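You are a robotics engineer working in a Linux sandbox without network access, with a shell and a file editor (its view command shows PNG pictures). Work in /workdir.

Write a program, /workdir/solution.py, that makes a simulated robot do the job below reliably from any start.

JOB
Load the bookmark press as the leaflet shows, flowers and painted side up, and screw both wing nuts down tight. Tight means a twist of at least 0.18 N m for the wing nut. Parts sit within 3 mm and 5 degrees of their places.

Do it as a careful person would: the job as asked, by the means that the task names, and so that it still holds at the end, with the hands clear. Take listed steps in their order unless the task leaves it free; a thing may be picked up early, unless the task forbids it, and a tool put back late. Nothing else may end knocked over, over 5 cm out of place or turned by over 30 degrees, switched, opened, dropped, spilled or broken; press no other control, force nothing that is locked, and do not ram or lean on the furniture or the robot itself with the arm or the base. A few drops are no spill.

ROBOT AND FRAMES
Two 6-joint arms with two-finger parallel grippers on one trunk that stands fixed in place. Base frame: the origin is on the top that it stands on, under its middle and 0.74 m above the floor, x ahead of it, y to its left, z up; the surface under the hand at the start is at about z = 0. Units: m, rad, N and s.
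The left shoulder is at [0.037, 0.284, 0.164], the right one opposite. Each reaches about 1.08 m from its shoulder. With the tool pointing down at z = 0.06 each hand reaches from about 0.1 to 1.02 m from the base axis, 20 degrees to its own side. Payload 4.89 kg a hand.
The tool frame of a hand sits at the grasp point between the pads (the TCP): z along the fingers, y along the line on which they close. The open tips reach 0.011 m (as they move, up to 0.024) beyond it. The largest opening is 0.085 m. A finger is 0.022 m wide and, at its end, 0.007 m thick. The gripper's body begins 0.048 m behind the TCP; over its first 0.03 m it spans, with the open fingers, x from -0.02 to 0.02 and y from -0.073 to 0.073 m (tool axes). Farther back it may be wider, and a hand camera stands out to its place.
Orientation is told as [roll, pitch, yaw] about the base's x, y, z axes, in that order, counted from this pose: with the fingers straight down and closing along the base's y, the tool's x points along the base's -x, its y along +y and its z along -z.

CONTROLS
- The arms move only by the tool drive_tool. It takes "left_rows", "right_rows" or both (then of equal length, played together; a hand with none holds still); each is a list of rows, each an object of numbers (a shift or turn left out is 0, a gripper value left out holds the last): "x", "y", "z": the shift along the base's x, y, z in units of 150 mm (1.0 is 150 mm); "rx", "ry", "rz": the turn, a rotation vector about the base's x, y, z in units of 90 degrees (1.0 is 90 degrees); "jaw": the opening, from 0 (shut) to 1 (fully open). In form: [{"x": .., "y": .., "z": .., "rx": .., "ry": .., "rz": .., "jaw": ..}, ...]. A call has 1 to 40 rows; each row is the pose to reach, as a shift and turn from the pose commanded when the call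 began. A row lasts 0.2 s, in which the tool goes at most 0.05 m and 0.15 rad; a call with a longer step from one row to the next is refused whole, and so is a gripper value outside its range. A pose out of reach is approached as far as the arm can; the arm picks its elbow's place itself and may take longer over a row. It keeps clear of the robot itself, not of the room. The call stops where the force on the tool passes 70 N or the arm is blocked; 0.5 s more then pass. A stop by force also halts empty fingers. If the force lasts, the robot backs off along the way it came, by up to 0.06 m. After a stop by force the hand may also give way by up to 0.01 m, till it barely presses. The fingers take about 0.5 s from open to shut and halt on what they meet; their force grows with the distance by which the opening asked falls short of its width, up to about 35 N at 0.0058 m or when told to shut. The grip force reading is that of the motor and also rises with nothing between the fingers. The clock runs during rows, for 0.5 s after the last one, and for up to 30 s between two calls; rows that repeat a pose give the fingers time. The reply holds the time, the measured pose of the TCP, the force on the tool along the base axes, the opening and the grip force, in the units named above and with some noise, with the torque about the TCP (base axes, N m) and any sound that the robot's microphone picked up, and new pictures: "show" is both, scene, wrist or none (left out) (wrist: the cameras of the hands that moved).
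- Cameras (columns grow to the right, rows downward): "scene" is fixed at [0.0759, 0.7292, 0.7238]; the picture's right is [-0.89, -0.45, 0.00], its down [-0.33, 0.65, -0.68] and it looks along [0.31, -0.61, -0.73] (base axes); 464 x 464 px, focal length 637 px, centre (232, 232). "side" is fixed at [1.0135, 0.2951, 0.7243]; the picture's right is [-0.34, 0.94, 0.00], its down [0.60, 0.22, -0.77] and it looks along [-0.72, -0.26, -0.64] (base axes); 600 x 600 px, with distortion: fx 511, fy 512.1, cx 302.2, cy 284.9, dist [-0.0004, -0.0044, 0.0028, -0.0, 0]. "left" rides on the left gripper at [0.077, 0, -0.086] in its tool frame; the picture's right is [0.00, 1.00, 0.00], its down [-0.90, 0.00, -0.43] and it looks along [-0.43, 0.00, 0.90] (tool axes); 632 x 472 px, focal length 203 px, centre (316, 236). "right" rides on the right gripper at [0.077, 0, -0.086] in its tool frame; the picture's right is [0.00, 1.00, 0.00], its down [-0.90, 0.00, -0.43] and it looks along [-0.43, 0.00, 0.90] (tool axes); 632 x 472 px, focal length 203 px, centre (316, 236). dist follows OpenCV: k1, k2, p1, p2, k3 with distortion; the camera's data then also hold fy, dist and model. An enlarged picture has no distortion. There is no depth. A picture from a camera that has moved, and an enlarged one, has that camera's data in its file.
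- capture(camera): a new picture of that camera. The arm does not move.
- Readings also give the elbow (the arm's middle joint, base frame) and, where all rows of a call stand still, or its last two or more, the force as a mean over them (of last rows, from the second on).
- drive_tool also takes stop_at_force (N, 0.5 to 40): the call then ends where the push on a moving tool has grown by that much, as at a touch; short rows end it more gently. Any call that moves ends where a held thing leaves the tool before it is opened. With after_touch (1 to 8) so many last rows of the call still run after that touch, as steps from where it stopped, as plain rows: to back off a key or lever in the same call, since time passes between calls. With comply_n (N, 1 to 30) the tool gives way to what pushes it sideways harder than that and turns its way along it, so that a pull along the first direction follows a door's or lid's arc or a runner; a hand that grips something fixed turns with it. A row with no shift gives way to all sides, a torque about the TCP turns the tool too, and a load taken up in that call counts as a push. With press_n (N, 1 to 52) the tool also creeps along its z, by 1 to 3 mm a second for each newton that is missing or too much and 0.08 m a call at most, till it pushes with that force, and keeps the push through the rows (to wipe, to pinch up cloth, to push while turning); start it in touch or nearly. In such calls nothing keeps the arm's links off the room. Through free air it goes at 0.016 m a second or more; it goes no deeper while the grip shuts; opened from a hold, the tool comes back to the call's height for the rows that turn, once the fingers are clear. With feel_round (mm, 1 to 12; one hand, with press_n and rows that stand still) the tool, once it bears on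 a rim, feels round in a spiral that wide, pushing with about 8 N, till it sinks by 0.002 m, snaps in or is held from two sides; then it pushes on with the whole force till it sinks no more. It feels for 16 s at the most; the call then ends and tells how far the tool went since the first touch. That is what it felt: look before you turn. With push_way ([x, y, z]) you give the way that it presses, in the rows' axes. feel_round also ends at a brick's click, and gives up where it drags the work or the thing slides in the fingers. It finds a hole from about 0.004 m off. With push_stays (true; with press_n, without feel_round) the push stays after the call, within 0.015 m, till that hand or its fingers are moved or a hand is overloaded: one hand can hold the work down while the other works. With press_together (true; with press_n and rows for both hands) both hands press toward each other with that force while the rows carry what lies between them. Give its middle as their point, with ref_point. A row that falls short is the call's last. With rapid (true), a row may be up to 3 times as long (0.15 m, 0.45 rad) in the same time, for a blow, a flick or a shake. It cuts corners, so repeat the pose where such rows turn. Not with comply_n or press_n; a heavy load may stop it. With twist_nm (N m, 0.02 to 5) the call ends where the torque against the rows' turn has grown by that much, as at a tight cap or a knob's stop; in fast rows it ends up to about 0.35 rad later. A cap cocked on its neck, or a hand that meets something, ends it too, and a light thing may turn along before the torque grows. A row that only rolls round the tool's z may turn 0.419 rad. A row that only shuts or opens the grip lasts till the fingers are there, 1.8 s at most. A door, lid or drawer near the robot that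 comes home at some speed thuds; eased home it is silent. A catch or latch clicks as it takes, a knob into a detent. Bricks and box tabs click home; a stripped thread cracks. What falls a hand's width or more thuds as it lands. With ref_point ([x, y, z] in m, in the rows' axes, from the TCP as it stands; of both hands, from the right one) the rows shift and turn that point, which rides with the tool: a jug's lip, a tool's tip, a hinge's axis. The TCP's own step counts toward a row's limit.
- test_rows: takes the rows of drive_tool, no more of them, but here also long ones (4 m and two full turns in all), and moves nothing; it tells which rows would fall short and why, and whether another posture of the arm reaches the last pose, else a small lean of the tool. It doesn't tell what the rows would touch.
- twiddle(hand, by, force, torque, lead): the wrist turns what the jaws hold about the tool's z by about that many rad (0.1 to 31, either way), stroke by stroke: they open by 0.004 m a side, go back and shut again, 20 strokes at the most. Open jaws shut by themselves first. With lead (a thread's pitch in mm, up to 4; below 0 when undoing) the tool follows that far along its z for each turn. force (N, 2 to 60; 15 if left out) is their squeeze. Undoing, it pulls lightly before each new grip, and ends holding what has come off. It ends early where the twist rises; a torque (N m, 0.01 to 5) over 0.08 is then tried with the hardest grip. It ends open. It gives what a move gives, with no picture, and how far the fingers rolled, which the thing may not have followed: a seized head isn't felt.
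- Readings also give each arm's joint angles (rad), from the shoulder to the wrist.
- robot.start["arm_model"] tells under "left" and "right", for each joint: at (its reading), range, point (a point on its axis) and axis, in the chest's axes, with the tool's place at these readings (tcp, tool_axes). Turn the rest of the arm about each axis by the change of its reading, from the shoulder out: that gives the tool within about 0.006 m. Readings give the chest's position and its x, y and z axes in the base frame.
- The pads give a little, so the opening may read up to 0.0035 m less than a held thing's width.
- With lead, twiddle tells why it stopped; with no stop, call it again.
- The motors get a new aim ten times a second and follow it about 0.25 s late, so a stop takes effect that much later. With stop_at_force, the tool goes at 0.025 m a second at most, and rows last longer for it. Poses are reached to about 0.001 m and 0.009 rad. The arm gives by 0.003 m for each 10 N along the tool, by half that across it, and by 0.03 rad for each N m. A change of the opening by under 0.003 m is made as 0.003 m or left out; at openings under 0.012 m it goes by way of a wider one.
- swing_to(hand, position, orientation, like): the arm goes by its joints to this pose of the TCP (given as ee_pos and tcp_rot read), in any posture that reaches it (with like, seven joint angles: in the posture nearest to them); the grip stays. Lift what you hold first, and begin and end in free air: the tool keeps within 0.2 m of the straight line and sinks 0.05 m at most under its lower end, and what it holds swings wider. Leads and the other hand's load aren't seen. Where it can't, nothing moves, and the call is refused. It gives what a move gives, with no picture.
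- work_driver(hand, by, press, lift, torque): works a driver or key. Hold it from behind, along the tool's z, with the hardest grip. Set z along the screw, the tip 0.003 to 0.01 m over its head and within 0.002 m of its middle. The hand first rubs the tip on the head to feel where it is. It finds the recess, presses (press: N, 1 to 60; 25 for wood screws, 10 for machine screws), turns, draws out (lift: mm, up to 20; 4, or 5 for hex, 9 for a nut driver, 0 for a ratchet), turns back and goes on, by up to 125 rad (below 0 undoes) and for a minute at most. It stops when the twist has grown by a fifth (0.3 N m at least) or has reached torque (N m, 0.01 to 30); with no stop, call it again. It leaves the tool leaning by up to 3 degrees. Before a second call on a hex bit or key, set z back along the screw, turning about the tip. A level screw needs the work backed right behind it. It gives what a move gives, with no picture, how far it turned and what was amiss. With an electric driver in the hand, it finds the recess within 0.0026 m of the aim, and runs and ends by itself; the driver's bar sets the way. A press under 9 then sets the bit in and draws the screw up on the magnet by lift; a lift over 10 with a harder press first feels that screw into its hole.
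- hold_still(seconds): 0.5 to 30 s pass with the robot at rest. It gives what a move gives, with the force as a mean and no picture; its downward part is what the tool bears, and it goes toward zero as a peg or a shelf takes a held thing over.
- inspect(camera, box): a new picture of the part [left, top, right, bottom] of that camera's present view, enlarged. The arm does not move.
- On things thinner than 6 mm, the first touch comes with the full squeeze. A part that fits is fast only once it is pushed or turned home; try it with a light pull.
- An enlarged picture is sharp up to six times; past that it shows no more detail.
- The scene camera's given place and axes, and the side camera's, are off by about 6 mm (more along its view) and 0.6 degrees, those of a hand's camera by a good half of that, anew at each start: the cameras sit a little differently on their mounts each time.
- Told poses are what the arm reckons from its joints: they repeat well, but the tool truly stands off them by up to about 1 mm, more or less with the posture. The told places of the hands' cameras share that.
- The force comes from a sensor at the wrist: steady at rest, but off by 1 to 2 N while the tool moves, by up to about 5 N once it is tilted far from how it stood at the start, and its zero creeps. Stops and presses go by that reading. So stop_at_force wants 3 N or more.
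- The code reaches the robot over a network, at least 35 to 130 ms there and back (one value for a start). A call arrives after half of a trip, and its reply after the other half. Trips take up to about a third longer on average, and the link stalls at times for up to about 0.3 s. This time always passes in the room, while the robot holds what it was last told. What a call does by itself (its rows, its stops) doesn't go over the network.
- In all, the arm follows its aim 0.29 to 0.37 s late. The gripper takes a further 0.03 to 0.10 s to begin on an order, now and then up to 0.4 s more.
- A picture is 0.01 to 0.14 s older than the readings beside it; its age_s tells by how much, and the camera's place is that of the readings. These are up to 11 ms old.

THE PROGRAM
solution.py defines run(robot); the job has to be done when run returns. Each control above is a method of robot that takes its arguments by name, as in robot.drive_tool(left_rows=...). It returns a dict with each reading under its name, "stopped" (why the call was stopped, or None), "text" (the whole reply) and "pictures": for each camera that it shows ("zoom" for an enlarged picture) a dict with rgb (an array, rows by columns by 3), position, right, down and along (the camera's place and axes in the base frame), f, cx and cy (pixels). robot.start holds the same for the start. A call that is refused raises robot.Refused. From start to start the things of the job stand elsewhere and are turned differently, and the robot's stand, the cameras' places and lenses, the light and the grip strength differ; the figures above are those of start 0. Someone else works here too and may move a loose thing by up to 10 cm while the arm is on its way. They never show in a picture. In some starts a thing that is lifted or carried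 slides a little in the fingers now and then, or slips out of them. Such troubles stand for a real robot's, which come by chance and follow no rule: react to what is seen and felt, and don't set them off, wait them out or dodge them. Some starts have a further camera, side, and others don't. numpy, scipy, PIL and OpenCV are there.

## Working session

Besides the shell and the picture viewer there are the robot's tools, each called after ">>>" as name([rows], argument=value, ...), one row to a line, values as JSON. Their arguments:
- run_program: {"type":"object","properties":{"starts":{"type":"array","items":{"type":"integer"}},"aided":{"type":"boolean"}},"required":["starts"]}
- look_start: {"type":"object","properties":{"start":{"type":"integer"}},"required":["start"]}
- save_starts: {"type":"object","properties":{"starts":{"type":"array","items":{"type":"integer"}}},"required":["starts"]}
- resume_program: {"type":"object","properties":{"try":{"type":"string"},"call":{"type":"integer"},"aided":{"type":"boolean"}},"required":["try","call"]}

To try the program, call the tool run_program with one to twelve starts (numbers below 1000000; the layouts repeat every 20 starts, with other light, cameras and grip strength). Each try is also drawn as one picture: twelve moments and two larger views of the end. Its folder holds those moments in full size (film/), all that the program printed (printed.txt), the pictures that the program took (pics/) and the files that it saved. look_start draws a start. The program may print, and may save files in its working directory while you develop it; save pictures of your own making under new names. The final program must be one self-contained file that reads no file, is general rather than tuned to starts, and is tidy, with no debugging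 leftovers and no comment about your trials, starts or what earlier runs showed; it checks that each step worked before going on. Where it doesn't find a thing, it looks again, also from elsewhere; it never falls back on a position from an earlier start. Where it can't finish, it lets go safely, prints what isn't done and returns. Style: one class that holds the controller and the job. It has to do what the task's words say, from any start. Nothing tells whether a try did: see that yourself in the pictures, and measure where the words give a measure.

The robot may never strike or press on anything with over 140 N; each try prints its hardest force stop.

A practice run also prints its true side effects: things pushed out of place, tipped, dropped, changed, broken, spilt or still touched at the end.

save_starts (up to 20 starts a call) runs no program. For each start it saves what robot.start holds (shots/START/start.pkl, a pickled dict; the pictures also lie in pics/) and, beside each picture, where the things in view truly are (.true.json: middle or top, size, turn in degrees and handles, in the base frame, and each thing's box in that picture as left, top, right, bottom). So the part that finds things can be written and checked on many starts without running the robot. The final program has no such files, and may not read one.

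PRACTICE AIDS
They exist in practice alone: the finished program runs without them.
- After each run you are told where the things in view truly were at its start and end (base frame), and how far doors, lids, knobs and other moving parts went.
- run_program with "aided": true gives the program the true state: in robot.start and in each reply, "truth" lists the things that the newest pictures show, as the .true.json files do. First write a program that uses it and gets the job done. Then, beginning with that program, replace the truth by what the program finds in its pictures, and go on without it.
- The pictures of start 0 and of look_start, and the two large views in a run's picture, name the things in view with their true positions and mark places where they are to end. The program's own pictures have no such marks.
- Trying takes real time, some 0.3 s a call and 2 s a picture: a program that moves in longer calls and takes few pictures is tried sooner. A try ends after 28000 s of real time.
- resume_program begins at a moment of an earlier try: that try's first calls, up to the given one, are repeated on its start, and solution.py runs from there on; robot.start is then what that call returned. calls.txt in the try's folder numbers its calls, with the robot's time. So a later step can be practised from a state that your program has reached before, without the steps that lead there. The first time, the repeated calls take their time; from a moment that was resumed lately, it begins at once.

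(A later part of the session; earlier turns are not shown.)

```bash
cd /workdir; ls; wc -l core.py v/core_070.py; diff v/core_070.py core.py
```

```text
a.png
blur.py
cal0.py
cal1.py
cand
cand2
cand3
core.py
data
dev.py
dev_edge.py
dev_plain.py
dr.py
dw.py
e1.py
ed.py
exp_drop.py
exp_drop2.py
exp_tuck.py
f70.png
faces.py
faces050.png
fake.py
leaf.py
lg.py
lib0.py
lib1.py
log.txt
m.png
m0.py
mont.py
nl.py
nut.py
nuts20.py
pics
rp.py
runs
shots
sl.py
solution.py
st.py
start0
stat_roll.py
t1.py
t10.py
t11.py
t12.py
t13.py
t14.py
t15.py
t16.py
t17.py
t2.py
t20.py
t21.py
t21a.log
t21b.log
t22.py
t23.py
t24.py
t25.py
t25a.log
t25b.log
t26.py
t27.py
t27a.log
t27b.log
t28.py
t29.py
t29a.log
t29b.log
t3.py
t4.py
t5.py
t6.py
t7.py
t8.py
t9.py
t_corner.py
t_self.py
tests.txt
tl.png
tl.py
tl1.png
tl_804.png
tl_805.png
tl_808.png
truth.py
v
vis.py
  1643 core.py
  1618 v/core_070.py
  3261 total
1214a1215,1219
>         def covered(x, y):
>             tints = self.tints(view, apply(top, grid(x * np.linspace(0.06, 0.088, 8), (y * 0.019, y * 0.023))))
>             contrast = norm(np.subtract(TINT[kind], TINT[self.stack[-1]]))
>             return len(tints) > 4 and norm(np.median(tints, 0) - TINT[kind]) < 0.35 * contrast
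> 
1220d1224
<         corners = [grid(x * np.linspace(0.06, 0.088, 8), (y * 0.019, y * 0.023)) for x in (-1, 1) for y in (-1, 1)]
1222c1226
<         return (face is not None and face[2, 2] > 0 and all(self.coloured(view, kind, apply(top, c)) for c in corners)
---
>         return (face is not None and face[2, 2] > 0 and all(covered(x, y) for x in (-1, 1) for y in (-1, 1))
1224a1229,1233
>     def in_place(self, kind, sheet):
>         """Whether a sheet at this pose has its face up and both holes where the bolts leave the stack."""
>         holes = np.abs(apply(inv(self.press) @ sheet, grid((-BOLT_X, BOLT_X), [0])))
>         return sheet[2, 2] > 0 and np.abs(holes - [BOLT_X, 0, self.stack_top() + THICKNESS[kind]]).max() < 0.004
> 
1227,1228c1236,1237
<         if not self.seated(kind):
<             sheet = self.find_sheet(kind)
---
>         sheet = None if self.seated(kind) else self.find_sheet(kind)
>         if sheet is not None and not self.in_place(kind, sheet):
1319c1328
<         """(cost, yaw, pitch), best first: leave the nut standing, or else lying on its boss where it is easily had."""
---
>         """(cost, yaw, pitch), best first: leave the nut standing, or else lying level where it is easily had."""
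1322,1324c1331,1334
<             slope = tilt(tool_at([0, 0, 0], 0, pitch * DEG) @ held) / DEG
<             cost = slope + abs(yaw) / 3 if slope < 37 else 140 + 2 * abs(slope - 94) - abs(yaw) / 3
<             ways.append((cost + abs(pitch) / 10, yaw * DEG, pitch * DEG))
---
>             nut = tool_at([0, 0, 0], yaw * DEG, pitch * DEG) @ held
>             slope = tilt(nut) / DEG
>             lying = 140 + 2 * abs(slope - 94) + 60 * abs(nut[2, 0]) - 30 * nut[1, 2] ** 2
>             ways.append(((slope + abs(yaw) / 3 if slope < 37 else lying) + abs(pitch) / 10, yaw * DEG, pitch * DEG))
1348a1359,1368
>     def nut_clamps(self, nut):
>         """(cost, tool's pose) of the grips along the bore, on a nut that lies on its boss."""
>         clamps = []
>         for turn in (0, np.pi) if abs(nut[2, 2]) < 0.2 and abs(nut[2, 0]) < 0.45 else ():
>             tips = nut @ frame(axes=rot([np.sign(nut[2, 1]) * np.pi / 2, 0, 0]))
>             tool = tips @ level(0, 0, 0.003 - finger_reach(NUT_OPENING), turn)
>             lift = lift_over(apply(tool, gripper_points(NUT_OPENING)), self.clutter())
>             clamps += [(0, shifted(tool, UP * max(lift, -0.004)))] * int(lift < 0.002)
>         return clamps
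> 
1371,1373c1391,1397
<         """Lists of about equally good grips on a nut: pinches before grabs, and what has just failed last."""
<         ranks = {}
<         for kind, grips in enumerate((self.nut_pinches(nut), self.nut_grabs(nut))):
---
>         """Lists of about equally good grips on a nut: the surest first, and what has just failed last.
> 
>         A nut that has rolled onto one wing tends to spring out of a pinch; it is clamped and laid level first.
>         """
>         pinches, ranks = self.nut_pinches(nut), {}
>         righting = [(cost, tool) for cost, tool in pinches if cost < 100 and abs(nut[2, 0]) < 0.17]
>         for kind, grips in enumerate((righting, self.nut_clamps(nut), pinches, self.nut_grabs(nut))):
1405c1429,1430
<             self.move(hand, self.pose(hand) @ frame(-0.001 * UP))
---
>             width = np.ptp(apply(inv(tool) @ seen, self.nut["edges"][:, 0])[:, 1])
>             self.move(hand, self.pose(hand) @ frame(UP * (finger_reach(NUT_OPENING) - finger_reach(width))))
1418c1443
<         points = np.r_[apply(held, self.nut["edges"][:, 0]), finger_corners(NUT_SPAN)]
---
>         points = np.r_[apply(held, self.nut["edges"][:, 0]), finger_corners(self.opening(hand))]
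```

```bash
cd /workdir; cp v/core_070.py solution.py; sed -n 1,520p core.py
```

```text
"""Load the bookmark press in the leaflet's order and screw both wing nuts tight.

Poses are 4 x 4 matrices in the base frame. Things are found by matching the edges of their
shapes to the pictures of the hand cameras, which are calibrated on the sheets first.
"""
import contextlib
import functools
import itertools

import cv2
import numpy as np
from numpy.linalg import inv, norm
from scipy.optimize import least_squares
from scipy.spatial.transform import Rotation

DEG = np.pi / 180
UP = np.array([0.0, 0.0, 1.0])
DOWN = np.diag([-1.0, 1.0, -1.0])
SIDE = {"left": 1, "right": -1}
OTHER = {"left": "right", "right": "left"}
TABLE = np.array([[0, 0, 1, 0]])       # a solid is given by the planes that bound it
MISHAPS = (RuntimeError, ValueError)   # a step did not work, or its pictures gave nothing to reckon with

# The layers from the base up, as the leaflet shows them.
ORDER = ("card", "pansy blotter", "card", "daisy blotter", "card", "painted board")
THICKNESS = {"base": 0.020, "card": 0.004, "pansy blotter": 0.005, "daisy blotter": 0.005, "painted board": 0.012}
# Colours as (log red/green, log blue/green), counted from the table's wood.
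TINT = {"base": (0.17, -0.19), "card": (0.055, -0.06), "pansy blotter": (-0.115, 0.16), "daisy blotter": (0.04, 0.26),
        "painted board": (-0.68, 0.22), "steel": (-0.13, 0.22), "leaflet": (-0.09, 0.14)}

BOARD_TOP, RAIL_TOP = 0.009, 0.019
SHEET_WIDTH = 0.056
BOLT_X, BOLT_TOP, THREAD_PITCH = 0.078, 0.063, 0.001
THREAD_BITE = 0.0024   # how far a nut is down its bolt, at the least, when the thread has taken it
NUT_SPAN, NUT_HEIGHT = 0.032, 0.018
WING_MM = [(4.5, 1.3), (12.2, 4.8), (12.9, 5.8), (16, 14.4), (15.9, 15.7), (15.1, 17.2), (13.8, 18), (9.3, 18),
           (8.2, 17.4), (7.5, 16.2), (4.5, 5.6)]
TWIST = 0.31       # N m, well over the 0.18 that counts as tight
HOLD_DOWN = 25     # N on the nut, so that the loose press does not turn along
TRAVEL_Z = 0.12
WALL_CORNER = (0.24, 0.6)   # a wall stands at the table's left edge: from this x on, and this far from its middle
SLACK = 0.008      # how much wider than a part the fingers open for it
NUT_OPENING = NUT_SPAN + SLACK
ARM_GIVE = (0.00015, 0.00015, 0.0003)   # m per N, with the fingers down

# Where the left hand looks from (x, y, z, yaw in degrees); the right hand mirrors it.
OVERVIEW = ((0.39, 0.15, 0.24, 0), (0.37, 0.33, 0.22, 0), (0.34, 0.26, 0.22, 110), (0.34, 0.26, 0.22, -110))
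CLOSE_VIEWS = ((0.36, 0.27, 0.13, -110), (0.41, 0.24, 0.13, 0), (0.36, 0.27, 0.13, 110))
# How a sheet may lie: the height of its middle, and its slope along and across in degrees.
LEANS = ((0.016, 0, 22), (0.032, 0, 18), (0.018, 8, 0), (0.038, 17, 0), (0.02, 0, 38), (0.035, 0, 38), (0.025, 10, 18),
         (0.025, 10, -18), (0.045, 28, 0), (0.025, 0, 54), (0.05, 0, 54), (0.028, 0, 70), (0.058, 0, 35))
LIES = [(z, 0, 0) for z in (0.025, 0.005, 0.045, 0.068)]
LIES += [(z, sign * along, sign * across) for z, along, across in LEANS for sign in (-1, 1)]
LIES += [(z, 0, 90) for z in (0.028, 0.04, 0.052, 0.064)]
# How a nut may lie: the slope of its bore and its roll about it, in degrees. The first is upright.
NUT_ATTITUDES = [(0, 0), (180, 0), *itertools.product((30, 55, 72, 90, 115, 135, 155), (0, -19, 19, -40, 40))]
# How far a fit may move a sheet (x, y, z, and about them) that lies at a known height, about so, or anyhow.
FLAT = (0.01, 0.01, 1e-5, 1e-4, 1e-4, 0.05)
STEADY = (0.01, 0.01, 0.004, 0.02, 0.03, 0.05)
LOOSE = (0.01, 0.01, 0.01, 0.2, 0.1, 0.05)


# ---------------------------------------------------------------- poses

def rot(vector):
    return cv2.Rodrigues(np.asarray(vector, float))[0]


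def unrot(matrix):
    return Rotation.from_matrix(matrix).as_rotvec()


def wrap(angle):
    return (angle + np.pi) % (2 * np.pi) - np.pi


def frame(place=(0, 0, 0), axes=np.eye(3)):
    pose = np.eye(4)
    pose[:3, :3], pose[:3, 3] = axes, place
    return pose


def level(x, y, z, yaw=0.0):
    return frame([x, y, z], rot(UP * yaw))


def tool_at(place, yaw=0.0, pitch=0.0, bank=0.0):
    """A pose with the fingers down; a positive pitch leans the hand so that its camera rises."""
    return frame(place, rot(UP * yaw) @ rot([bank, 0, 0]) @ rot([0, pitch, 0]) @ DOWN)


def apply(pose, points):
    return np.asarray(points, float) @ pose[:3, :3].T + pose[:3, 3]


def shifted(pose, by):
    return frame(pose[:3, 3] + by, pose[:3, :3])


def heading(pose):
    return np.arctan2(pose[1, 0], pose[0, 0])


def tilt(pose):
    return np.arccos(np.clip(pose[2, 2], -1, 1))


def gap(a, b):
    """Distance and angle between two poses."""
    return norm(a[:3, 3] - b[:3, 3]), norm(unrot(a[:3, :3] @ b[:3, :3].T))


def lean_and_yaw(tool):
    back = -tool[:3, 2]
    lean = np.cross(UP, back) * np.arctan2(norm(back[:2]), back[2]) / max(norm(back[:2]), 1e-12)
    return lean, heading(rot(-lean) @ tool[:3, :3] @ DOWN)


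def between(start, goal, step, long_way=False):
    """Tool poses, one for each row, from start to goal."""
    (lean, yaw), (goal_lean, goal_yaw) = lean_and_yaw(start), lean_and_yaw(goal)
    turn, shift = wrap(goal_yaw - yaw), goal[:3, 3] - start[:3, 3]
    turn -= long_way * 2 * np.pi * np.sign(turn)
    count = int(max(norm(shift) / step, (abs(turn) + norm(goal_lean - lean)) / 0.14)) + 1
    return [frame(start[:3, 3] + shift * t, rot(lean + (goal_lean - lean) * t) @ rot(UP * (yaw + turn * t)) @ DOWN)
            for t in np.arange(1, count + 1) / count]


# ---------------------------------------------------------------- shapes

def box(x0, x1, y0, y1):
    return np.array([[x0, y0], [x1, y0], [x1, y1], [x0, y1]])


def grid(xs, ys):
    return np.array([[x, y, 0] for x in xs for y in ys])


def circle(radius, x=0.0, corners=16):
    angles = np.arange(corners) * 2 * np.pi / corners
    return np.c_[x + radius * np.cos(angles), radius * np.sin(angles)]


def prism(polygon, low, high, spacing=None, place=np.eye(4), rims=(-1, 1)):
    """A convex prism as bounding planes and edge samples (point, tangent, both face normals, smoothness).

    With no height it is the rim of a hole; with no spacing it only hides things.
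    """
    corner = np.c_[polygon, np.zeros(len(polygon))]
    side = np.roll(corner, -1, 0) - corner
    tangent = side / norm(side, axis=1, keepdims=True)
    normal = np.cross(tangent, UP)
    planes = np.r_[np.c_[normal, -np.sum(normal * corner, 1)], [[0, 0, 1, -high], [0, 0, -1, low]]] @ inv(place)

    def fractions(length):
        count = max(1, round(length / spacing))
        return (np.arange(count) + 0.5) / count

    samples = []
    for i in range(len(corner) if spacing else 0):
        for rim in rims:
            start, wall = corner[i] + UP * (high if rim > 0 else low), normal[i] if high > low else UP * rim
            samples += [[start + t * side[i], tangent[i], wall, UP * rim, 0 * UP] for t in fractions(norm(side[i]))]
        if high > low:
            smooth = UP * (normal[i - 1] @ normal[i] > 0.3)
            samples += [[corner[i] + UP * (low + t * (high - low)), UP, normal[i - 1], normal[i], smooth]
                        for t in fractions(high - low)]
    edges = np.array(samples, float).reshape(-1, 5, 3)
    edges[:, :4] = edges[:, :4] @ place[:3, :3].T
    edges[:, 0] += place[:3, 3]
    return {"solids": [planes] if high > low else [], "edges": edges}


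def join(*parts):
    return {"solids": [solid for part in parts for solid in part["solids"]],
            "edges": np.concatenate([part["edges"] for part in parts])}


def solids_at(shape, pose):
    return [solid @ inv(pose) for solid in shape["solids"]]


def sheet_shape(kind):
    """A sheet; the origin is the middle of its top."""
    holes = [prism(circle(0.0036, x), 0, 0, 0.005, rims=[1]) for x in (-BOLT_X, BOLT_X)]
    return join(prism(box(-0.0949, 0.0949, -0.0279, 0.0279), -THICKNESS[kind], 0, 0.005), *holes)


def turned_over(kind, sheet):
    """The pose of the same sheet with its other side counted as the top."""
    return sheet @ frame(-THICKNESS[kind] * UP, rot([np.pi, 0, 0]))


def press_shape(top):
    """The base with its bolts and a stack that ends at this height; the origin is the middle of that top."""
    bottom = THICKNESS["base"] - top
    parts = [prism(circle(0.003, x, 8), 0, BOLT_TOP - top, 0.005, rims=[1]) for x in (-BOLT_X, BOLT_X)]
    parts += [prism(box(-0.0949, 0.0949, -0.0279, 0.0279), bottom, 0, 0.005)] if bottom < 0 else []
    return join(prism(box(-0.0998, 0.0998, -0.0348, 0.0348), -top, bottom - 0.0006, 0.005), *parts)


def rest_board_shape():
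    """A board with two rails for three sheets; the origin is on the table, under the middle sheet."""
    rails = [prism(box(x - 0.004, x + 0.004, -0.12, 0.12), BOARD_TOP, RAIL_TOP, 0.01) for x in (-0.0525, 0.0525)]
    return join(prism(box(-0.173, 0.107, -0.12, 0.12), 0, BOARD_TOP, 0.01), *rails)


def bolt_shape(length):
    """The free end of a bolt; the origin is the middle of its top."""
    return join(prism(circle(0.003), -length, -0.0008, 0.002, rims=[1]),
                prism(circle(0.0022), -0.0008, 0, 0.002, rims=[1]))


def nut_shape():
    """A wing nut about its middle: x from wing tip to wing tip, z from the boss to the wings."""
    wing, foot = np.array(WING_MM) / 1000 - [0, NUT_HEIGHT / 2], 0.0001 - NUT_HEIGHT / 2
    wings = [prism(wing, -0.0012, 0.0012, 0.0016, frame(axes=rot(UP * yaw) @ rot([np.pi / 2, 0, 0])))
             for yaw in (0, np.pi)]
    bore = [prism(circle(0.0035), z, z, 0.002, rims=[rim]) for z, rim in ((foot, -1), (-0.001, 1))]
    return join(prism(circle(0.0068, corners=24), foot, -0.001, 0.0016), *wings, *bore)


def finger_reach(opening):
    """How far the finger tips stand beyond the TCP."""
    return np.sqrt(0.05715 ** 2 - (opening / 2 - 0.0054) ** 2) - 0.0329


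def finger_corners(opening):
    return np.array([[x, y * opening / 2, finger_reach(opening)] for x in (-0.011, 0.011) for y in (-1, 1)])


def gripper_shape(opening, spacing=None):
    tip, root, half = finger_reach(opening), finger_reach(opening) - 0.04, opening / 2
    parts = [prism(box(-0.04, 0.04, -0.045, 0.045), -0.15, -0.064, spacing)]
    for mirror in (level(0, 0, 0), level(0, 0, 0, np.pi)):
        parts += [prism(box(-0.012, 0.012, half, half + 0.009), root, tip + 0.001, spacing, mirror),
                  prism(box(-0.012, 0.012, half + 0.005, half + 0.016), root, tip - 0.008, spacing, mirror),
                  prism(box(-0.02, 0.02, min(half, 0.01 + opening / 5), half + 0.03), -0.09, root, spacing, mirror)]
    return join(*parts)


@functools.cache
def gripper_points(opening):
    """Points on the gripper's edges and on the ends of its fingers."""
    ends = grid(np.linspace(-0.012, 0.012, 7), np.outer((-1, 1), opening / 2 + np.array([0, 0.0045, 0.009])).ravel())
    return np.r_[gripper_shape(opening, 0.006)["edges"][:, 0] - 0.001 * UP, ends + finger_reach(opening) * UP]


def room(points, solids):
    """About the least distance from points to solids; below zero if they cut in."""
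    return min((points @ solid[:, :3].T + solid[:, 3]).max(1).min() for solid in solids)


def lift_over(points, solids):
    """How far points have to rise to be above solids that stand on the table."""
    roofs = [solid[solid[:, 2] > -0.01] for solid in solids]
    return max((-(points @ roof[:, :3].T + roof[:, 3]) / np.maximum(roof[:, 2], 1e-6)).min(1).max() for roof in roofs)


def hidden(eye, points, solids):
    """Which points have a solid between them and the eye."""
    covered = np.zeros(len(points), bool)
    for solid in solids:
        a, b = points @ solid[:, :3].T + solid[:, 3] + 1e-4, solid[:, :3] @ eye + solid[:, 3] + 1e-4
        crossing = a / (a - b + 1e-15)
        enter = np.where((a > 0) & (b <= 0), crossing, 0).max(1)
        leave = np.where((a <= 0) & (b > 0), crossing, 1).min(1)
        covered |= (enter < leave) & ~((a > 0) & (b > 0)).any(1)
    return covered


def outline(shape, pose, eye):
    """The points and tangents of the edges that a shape turns to the eye."""
    edges, eye = shape["edges"], apply(inv(pose), eye)
    one, other = (np.sum(edges[:, k] * (eye - edges[:, 0]), 1) > 0 for k in (2, 3))
    edges = edges[np.where(edges[:, 4, 2] > 0, one ^ other, one | other)]
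    edges = edges[~hidden(eye, edges[:, 0], shape["solids"])]
    return apply(pose, edges[:, 0]), edges[:, 1] @ pose[:3, :3].T


# ---------------------------------------------------------------- pictures

def told_pose(picture):
    axes = np.column_stack([picture[key] for key in ("right", "down", "along")])
    return frame(picture["position"], Rotation.from_matrix(axes).as_matrix())


def project(view, points):
    seen = apply(inv(view["camera"]), points)
    return view["centre"] + view["f"] * seen[..., :2] / np.maximum(seen[..., 2:], 1e-4)


def in_sight(view, points):
    pixels = project(view, points)
    inside = np.all((pixels > 2) & (pixels < np.array(view["image"].shape[1::-1]) - 3), 1)
    return inside & ~hidden(view["camera"][:3, 3], points, view["solids"])


def sample(image, pixels):
    return cv2.remap(image, pixels.astype(np.float32), None, cv2.INTER_LINEAR, borderMode=cv2.BORDER_REPLICATE)


def chroma(colours):
    logs = np.log(colours + 4)
    return logs[..., ::2] - logs[..., 1:2]


def top_view(view, middle, half, cell):
    """The picture redrawn on a level square (columns along x, rows along y), where it is valid, and its points."""
    steps = np.arange(-half, half + cell / 2, cell)
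    points = np.stack(np.broadcast_arrays(middle[0] + steps[None], middle[1] + steps[:, None], middle[2]), -1)
    blur = int(cell * view["f"] / norm(view["camera"][:3, 3] - middle)) | 1
    image = sample(cv2.blur(view["image"], (blur, blur)), project(view, points))
    coarse = points[::3, ::3]
    valid = in_sight(view, coarse.reshape(-1, 3)).reshape(coarse.shape[:2]).astype(np.uint8)
    valid = cv2.resize(valid, image.shape[1::-1], interpolation=cv2.INTER_NEAREST)
    return image, cv2.erode(valid, np.ones((3, 3))) > 0, points


def search(view, shape, guesses, radius, cell):
    """Slide guessed poses, all at one place, over the picture; yield the best matches first."""
    middle, eye = guesses[0][:3, 3], view["camera"][:3, 3]
    span, rim = int(radius / cell), int(1.15 * norm(shape["edges"][:, 0], axis=1).max() / cell) + 8
    image, valid, _ = top_view(view, middle, (span + rim) * cell, cell)
    image = np.log(cv2.GaussianBlur(image, (0, 0), 0.7) + 12)
    dx, dy = (cv2.Sobel(image, cv2.CV_32F, *order, scale=1 / 8) for order in ((1, 0), (0, 1)))
    slope = [norm(dx * float(np.cos(a)) + dy * float(np.sin(a)), axis=2) for a in np.arange(8) * np.pi / 8]
    contrast = [(slope[k] - slope[k - 4]) / (slope[k] + slope[k - 4] + 0.04) for k in range(8)]
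    contrast = [np.where(valid, cv2.dilate(c, np.ones((2, 2))), np.float32(0.1)) for c in contrast]

    def cells(points):
        return (eye + (points - eye) * (middle[2] - eye[2]) / (points[:, 2:] - eye[2]) - middle)[:, :2] / cell

    matches, size = [], 2 * span + 1
    for guess in guesses:
        points, tangents = outline(shape, guess, eye)
        along = cells(points + 1e-4 * tangents) - cells(points)
        ways = np.round(np.arctan2(along[:, 0], -along[:, 1]) * 8 / np.pi).astype(int) % 8
        total = np.zeros((size, size), np.float32)
        for (i, j), way in zip(np.clip(np.round(cells(points) + 0.5).astype(int) + rim, 0, 2 * rim), ways):
            total += contrast[way][j:j + size, i:i + size]
        peaks = (total == cv2.dilate(total, np.ones((9, 9)))) & (total > max(0.2 * len(points), 0.5 * total.max()))
        matches += [(total[j, i] / len(points), shifted(guess, [(i - span) * cell, (j - span) * cell, 0]))
                    for j, i in zip(*np.nonzero(peaks))]
    given = []
    for _, pose in sorted(matches, key=lambda match: -match[0])[:400]:
        if all(norm(pose[:3, 3] - old[:3, 3]) > 6 * cell or np.sum(pose[:3, :3] * old[:3, :3]) < 2.9 for old in given):
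            given.append(pose)
            # A sloping shape looks turned when it is seen at another place than the guesses'.
            skew = np.cross(pose[:3, 3] - middle, pose[:3, 0])[2] * pose[2, 0] / (eye[2] - middle[2])
            yield frame(pose[:3, 3], rot(UP * skew) @ pose[:3, :3])


def edge_offsets(view, points, tangents, reach):
    """For each edge point: how far off the picture's edge lies, its strength, in which direction, within what reach."""
    pixels = project(view, points)
    along = project(view, points + 1e-4 * tangents) - pixels
    along /= norm(along, axis=1, keepdims=True) + 1e-12
    across = along[:, ::-1] * [-1, 1]
    way = np.stack([np.sum((project(view, points + 1e-4 * axis) - pixels) * across, 1) for axis in np.eye(3)], 1) / 1e-4
    scale = norm(way, axis=1) + 1e-9
    limit = np.maximum(reach * scale, 1.2)[:, None]
    steps = np.arange(-np.ceil(limit.max()) - 1.5, np.ceil(limit.max()) + 1.6, 0.5)
    profile = sum(sample(view["image"], (pixels + k * along)[:, None] + steps[:, None] * across[:, None])
                  for k in (-1, 0, 1)) / 3
    slope, steps = norm(profile[:, 2:] - profile[:, :-2], axis=2), steps[2:-2]
    before, here, after = slope[:, :-2], slope[:, 1:-1], slope[:, 2:]
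    strength = here / (here + 0.025 * (profile.mean((1, 2))[:, None] + 40))
    strength *= (here >= before) & (here > after) & (np.abs(steps) <= limit)
    best = np.arange(len(points)), (strength ** 2 * np.exp(-(steps / limit) ** 2)).argmax(1)
    fraction = 0.25 * (after - before)[best] / ((2 * here - before - after)[best] + 1e-9)
    offset = steps[best[1]] + np.clip(fraction, -0.25, 0.25)
    return offset / scale, strength[best], way / scale[:, None], limit[:, 0] / scale


def fit(views, shape, guess, freedom, reach=0.003):
    """Pull a shape onto the pictures' edges, moving about as much as freedom allows in its own six axes.

    Returns the pose and how well the edges bear it out, from 0 to 1.
    """
    pose, prior = guess, np.kron(np.eye(2), guess[:3, :3].T) / np.array(freedom)[:, None]
    for reach in np.geomspace(reach, 0.0004, 7):
        rows = [prior]
        wanted = [prior @ np.r_[guess[:3, 3] - pose[:3, 3], unrot(guess[:3, :3] @ pose[:3, :3].T)]]
        support, share = [], 0
        for view in views:
            points, tangents = outline(shape, pose, view["camera"][:3, 3])
            seen = in_sight(view, points)
            if seen.sum() < 8:
                continue
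            offset, strength, way, limit = edge_offsets(view, points[seen], tangents[seen], reach)
            weight = strength / np.hypot(limit, 3 * offset)
            rows.append(np.c_[way, np.cross(points[seen] - pose[:3, 3], way)] * weight[:, None])
            wanted.append(offset * weight)
            support.append(strength * np.exp(-(1.5 * offset / limit) ** 2))
            share = max(share, seen.mean())
        if not support:
            return guess, 0.0
        change = np.linalg.lstsq(np.vstack(rows), np.concatenate(wanted), rcond=None)[0]
        pose = frame(pose[:3, 3] + change[:3], rot(change[3:]) @ pose[:3, :3])
    return pose, np.concatenate(support).mean() * min(1, share / 0.4)


def distinct(sheets):
    """Of (pose, support) pairs, the best one for each sheet."""
    kept = []
    for pose, support in sorted(sheets, key=lambda sheet: -sheet[1]):
        if all(np.any(np.abs(apply(inv(old), pose[:3, 3]))[:2] > (0.15, 0.04)) for old, _ in kept):
            kept.append((pose, support))
    return kept


class BookmarkPress:
    """Drives both arms through the job. A step that did not work raises RuntimeError and is tried anew."""

    def __init__(self, robot):
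        self.robot, self.now = robot, robot.start
        self.arms = robot.start["arm_model"]
        self.shapes = {kind: sheet_shape(kind) for kind in ORDER}
        self.shapes.update({"press": press_shape(THICKNESS["base"]), "rest board": rest_board_shape()})
        self.nut = nut_shape()
        self.mount = {hand: inv(self.pose(hand)) @ told_pose(robot.start["pictures"][hand]) for hand in SIDE}
        self.wood = {}            # the table's colour in each camera
        self.leaflet = None       # the middle of its foot
        self.stand = []           # the solid that the leaflet and its stand fill
        self.middle = -0.12       # y of the table's middle; till it is measured, the wall is taken to be near
        self.press = None
        self.places = {}          # kind: where the loose sheets of that kind were seen
        self.boards = {}          # hand: the pose of the rest board on its side
        self.stack = ["base"]
        self.nuts = []            # the ends of the press (-1, 1) whose bolts bear a nut
        self.tight = set()
        self.active = "left"
        self.free_rails = []      # poses on the rails that sheets have been taken from
        self.load = {}            # hand: its part's widths, pose in the tool's frame and resting places
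        self.misses = []          # the tool's poses in the grips on a nut that have failed in a row
        self.decoys = []          # places where the part in work seemed to lie, but did not
        self.last_place = None    # where the part in work was last seen, put or lost
        self.vain_searches = 0    # searches for a sheet that have failed in a row

    # ------------------------------------------------------------ readings and the arms' geometry

    def call(self, control, **arguments):
        try:
            reply = getattr(self.robot, control)(**arguments)
        except self.robot.Refused as refusal:
            raise RuntimeError(f"{control} was refused: {refusal}") from refusal
        if "left_ee_pos" in reply:
            self.now = reply
        return reply

    def pose(self, hand):
        turn = Rotation.from_euler("xyz", self.now[hand + "_tcp_rot"]).as_matrix()
        return frame(self.now[hand + "_ee_pos"], turn @ DOWN)

    def opening(self, hand):
        return float(np.clip(self.now[hand + "_grip_width"], 0, 0.085))

    def stack_top(self):
        return sum(THICKNESS[kind] for kind in self.stack)

    def forward(self, hand, angles):
        """The tool's pose and each joint's point and axis at these angles."""
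        arm, link = self.arms[hand], frame(self.now["chest position"], np.transpose(self.now["chest axes"]))
        points, axes = [], []
        for point, axis, angle in zip(np.array(arm["point"]), np.array(arm["axis"]), angles - arm["at"]):
            points.append(apply(link, point))
            axes.append(link[:3, :3] @ axis)
            turn = rot(axis * angle)
            link = link @ frame(point - turn @ point, turn)
        return link @ frame(arm["tcp"], np.transpose(arm["tool_axes"])), np.array(points), np.array(axes)

    def joints_for(self, hand, angles, goal):
        """The angles near these that put the tool at the goal, or None."""
        low, high = np.transpose(self.arms[hand]["range"])
        for _ in range(20):
            tool, points, axes = self.forward(hand, angles)
            miss = np.r_[goal[:3, 3] - tool[:3, 3], unrot(goal[:3, :3] @ tool[:3, :3].T)]
            if norm(miss) < 1e-3:
                return angles if np.all((angles > low + 0.02) & (angles < high - 0.02) | (low == high)) else None
            jacobian = np.vstack([np.cross(axes, tool[:3, 3] - points).T, axes.T])
            change = jacobian.T @ np.linalg.solve(jacobian @ jacobian.T + 1e-5 * np.eye(6), miss)
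            angles = angles + change * min(1, 0.3 / np.abs(change).max())
        return None

    def clearance(self, hand, angles, opening):
        """The least room between the arm, as a set of balls, and the table, the room, the leaflet and the press."""
        tool, points, _ = self.forward(hand, angles)
        half = opening / 2
        fingers = [[0, s * (half + 0.005), z, r] for s in (-1, 1) for z, r in ((0.005, 0.009), (-0.02, 0.013))]
        body = [[0, s * y, z, 0.02] for s in (-1, 1) for y, z in ((half + 0.008, -0.045), (half / 2 + 0.032, -0.07))]
        wrist = [[0, 0, z, 0.038] for z in (-0.095, -0.125, -0.16, -0.2)] + [[0, 0, -0.242, 0.058]]
        camera = [[0.072, 0, -0.1, 0.03]]
        balls = np.array(fingers + body + wrist + camera)
        centres = np.r_[apply(tool, balls[:, :3]), np.linspace(points[3], points[4], 5), points[5:6]]
        radii = np.r_[balls[:, 3], [0.06] * 6]
        x, y, z = centres.T
        wall = np.maximum(WALL_CORNER[0] - x, WALL_CORNER[1] + self.middle - y) - 1.25 * radii
        gaps = [(z - radii)[len(fingers):] - RAIL_TOP, 0.72 - np.abs(y) - radii, wall]
        gaps += [(centres @ solid[:, :3].T + solid[:, 3]).max(1) - radii for solid in self.stand]
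        if self.press is not None:
            solid = solids_at(prism(box(-0.1, 0.1, -0.035, 0.035), 0, self.stack_top() + 0.012), self.press)[0]
            gaps.append(((centres @ solid[:, :3].T + solid[:, 3]).max(1) - radii)[len(fingers):])
        return np.concatenate(gaps).min()

    # ------------------------------------------------------------ moving

    def route(self, hand, goals, opening=None, step=0.04):
        """Row poses through the goals that keep within the joints' ranges and off the room, or None."""
        opening = self.opening(hand) if opening is None else opening
        for long_way in (False, True):
            angles, path = np.array(self.now[hand + "_joint angles"]), [self.pose(hand)]
            least = min(0, self.clearance(hand, angles, opening) - 0.001)
            for goal in goals:
                high = min(path[-1][2, 3], goal[2, 3]) > TRAVEL_Z - 0.015
                legs = between(path[-1], goal, step, long_way and high and gap(path[-1], goal)[1] > 0.3)
                long_way = long_way and len(legs) < 22
                path += legs
            for pose in path[1:]:
                angles = self.joints_for(hand, angles, pose)
```

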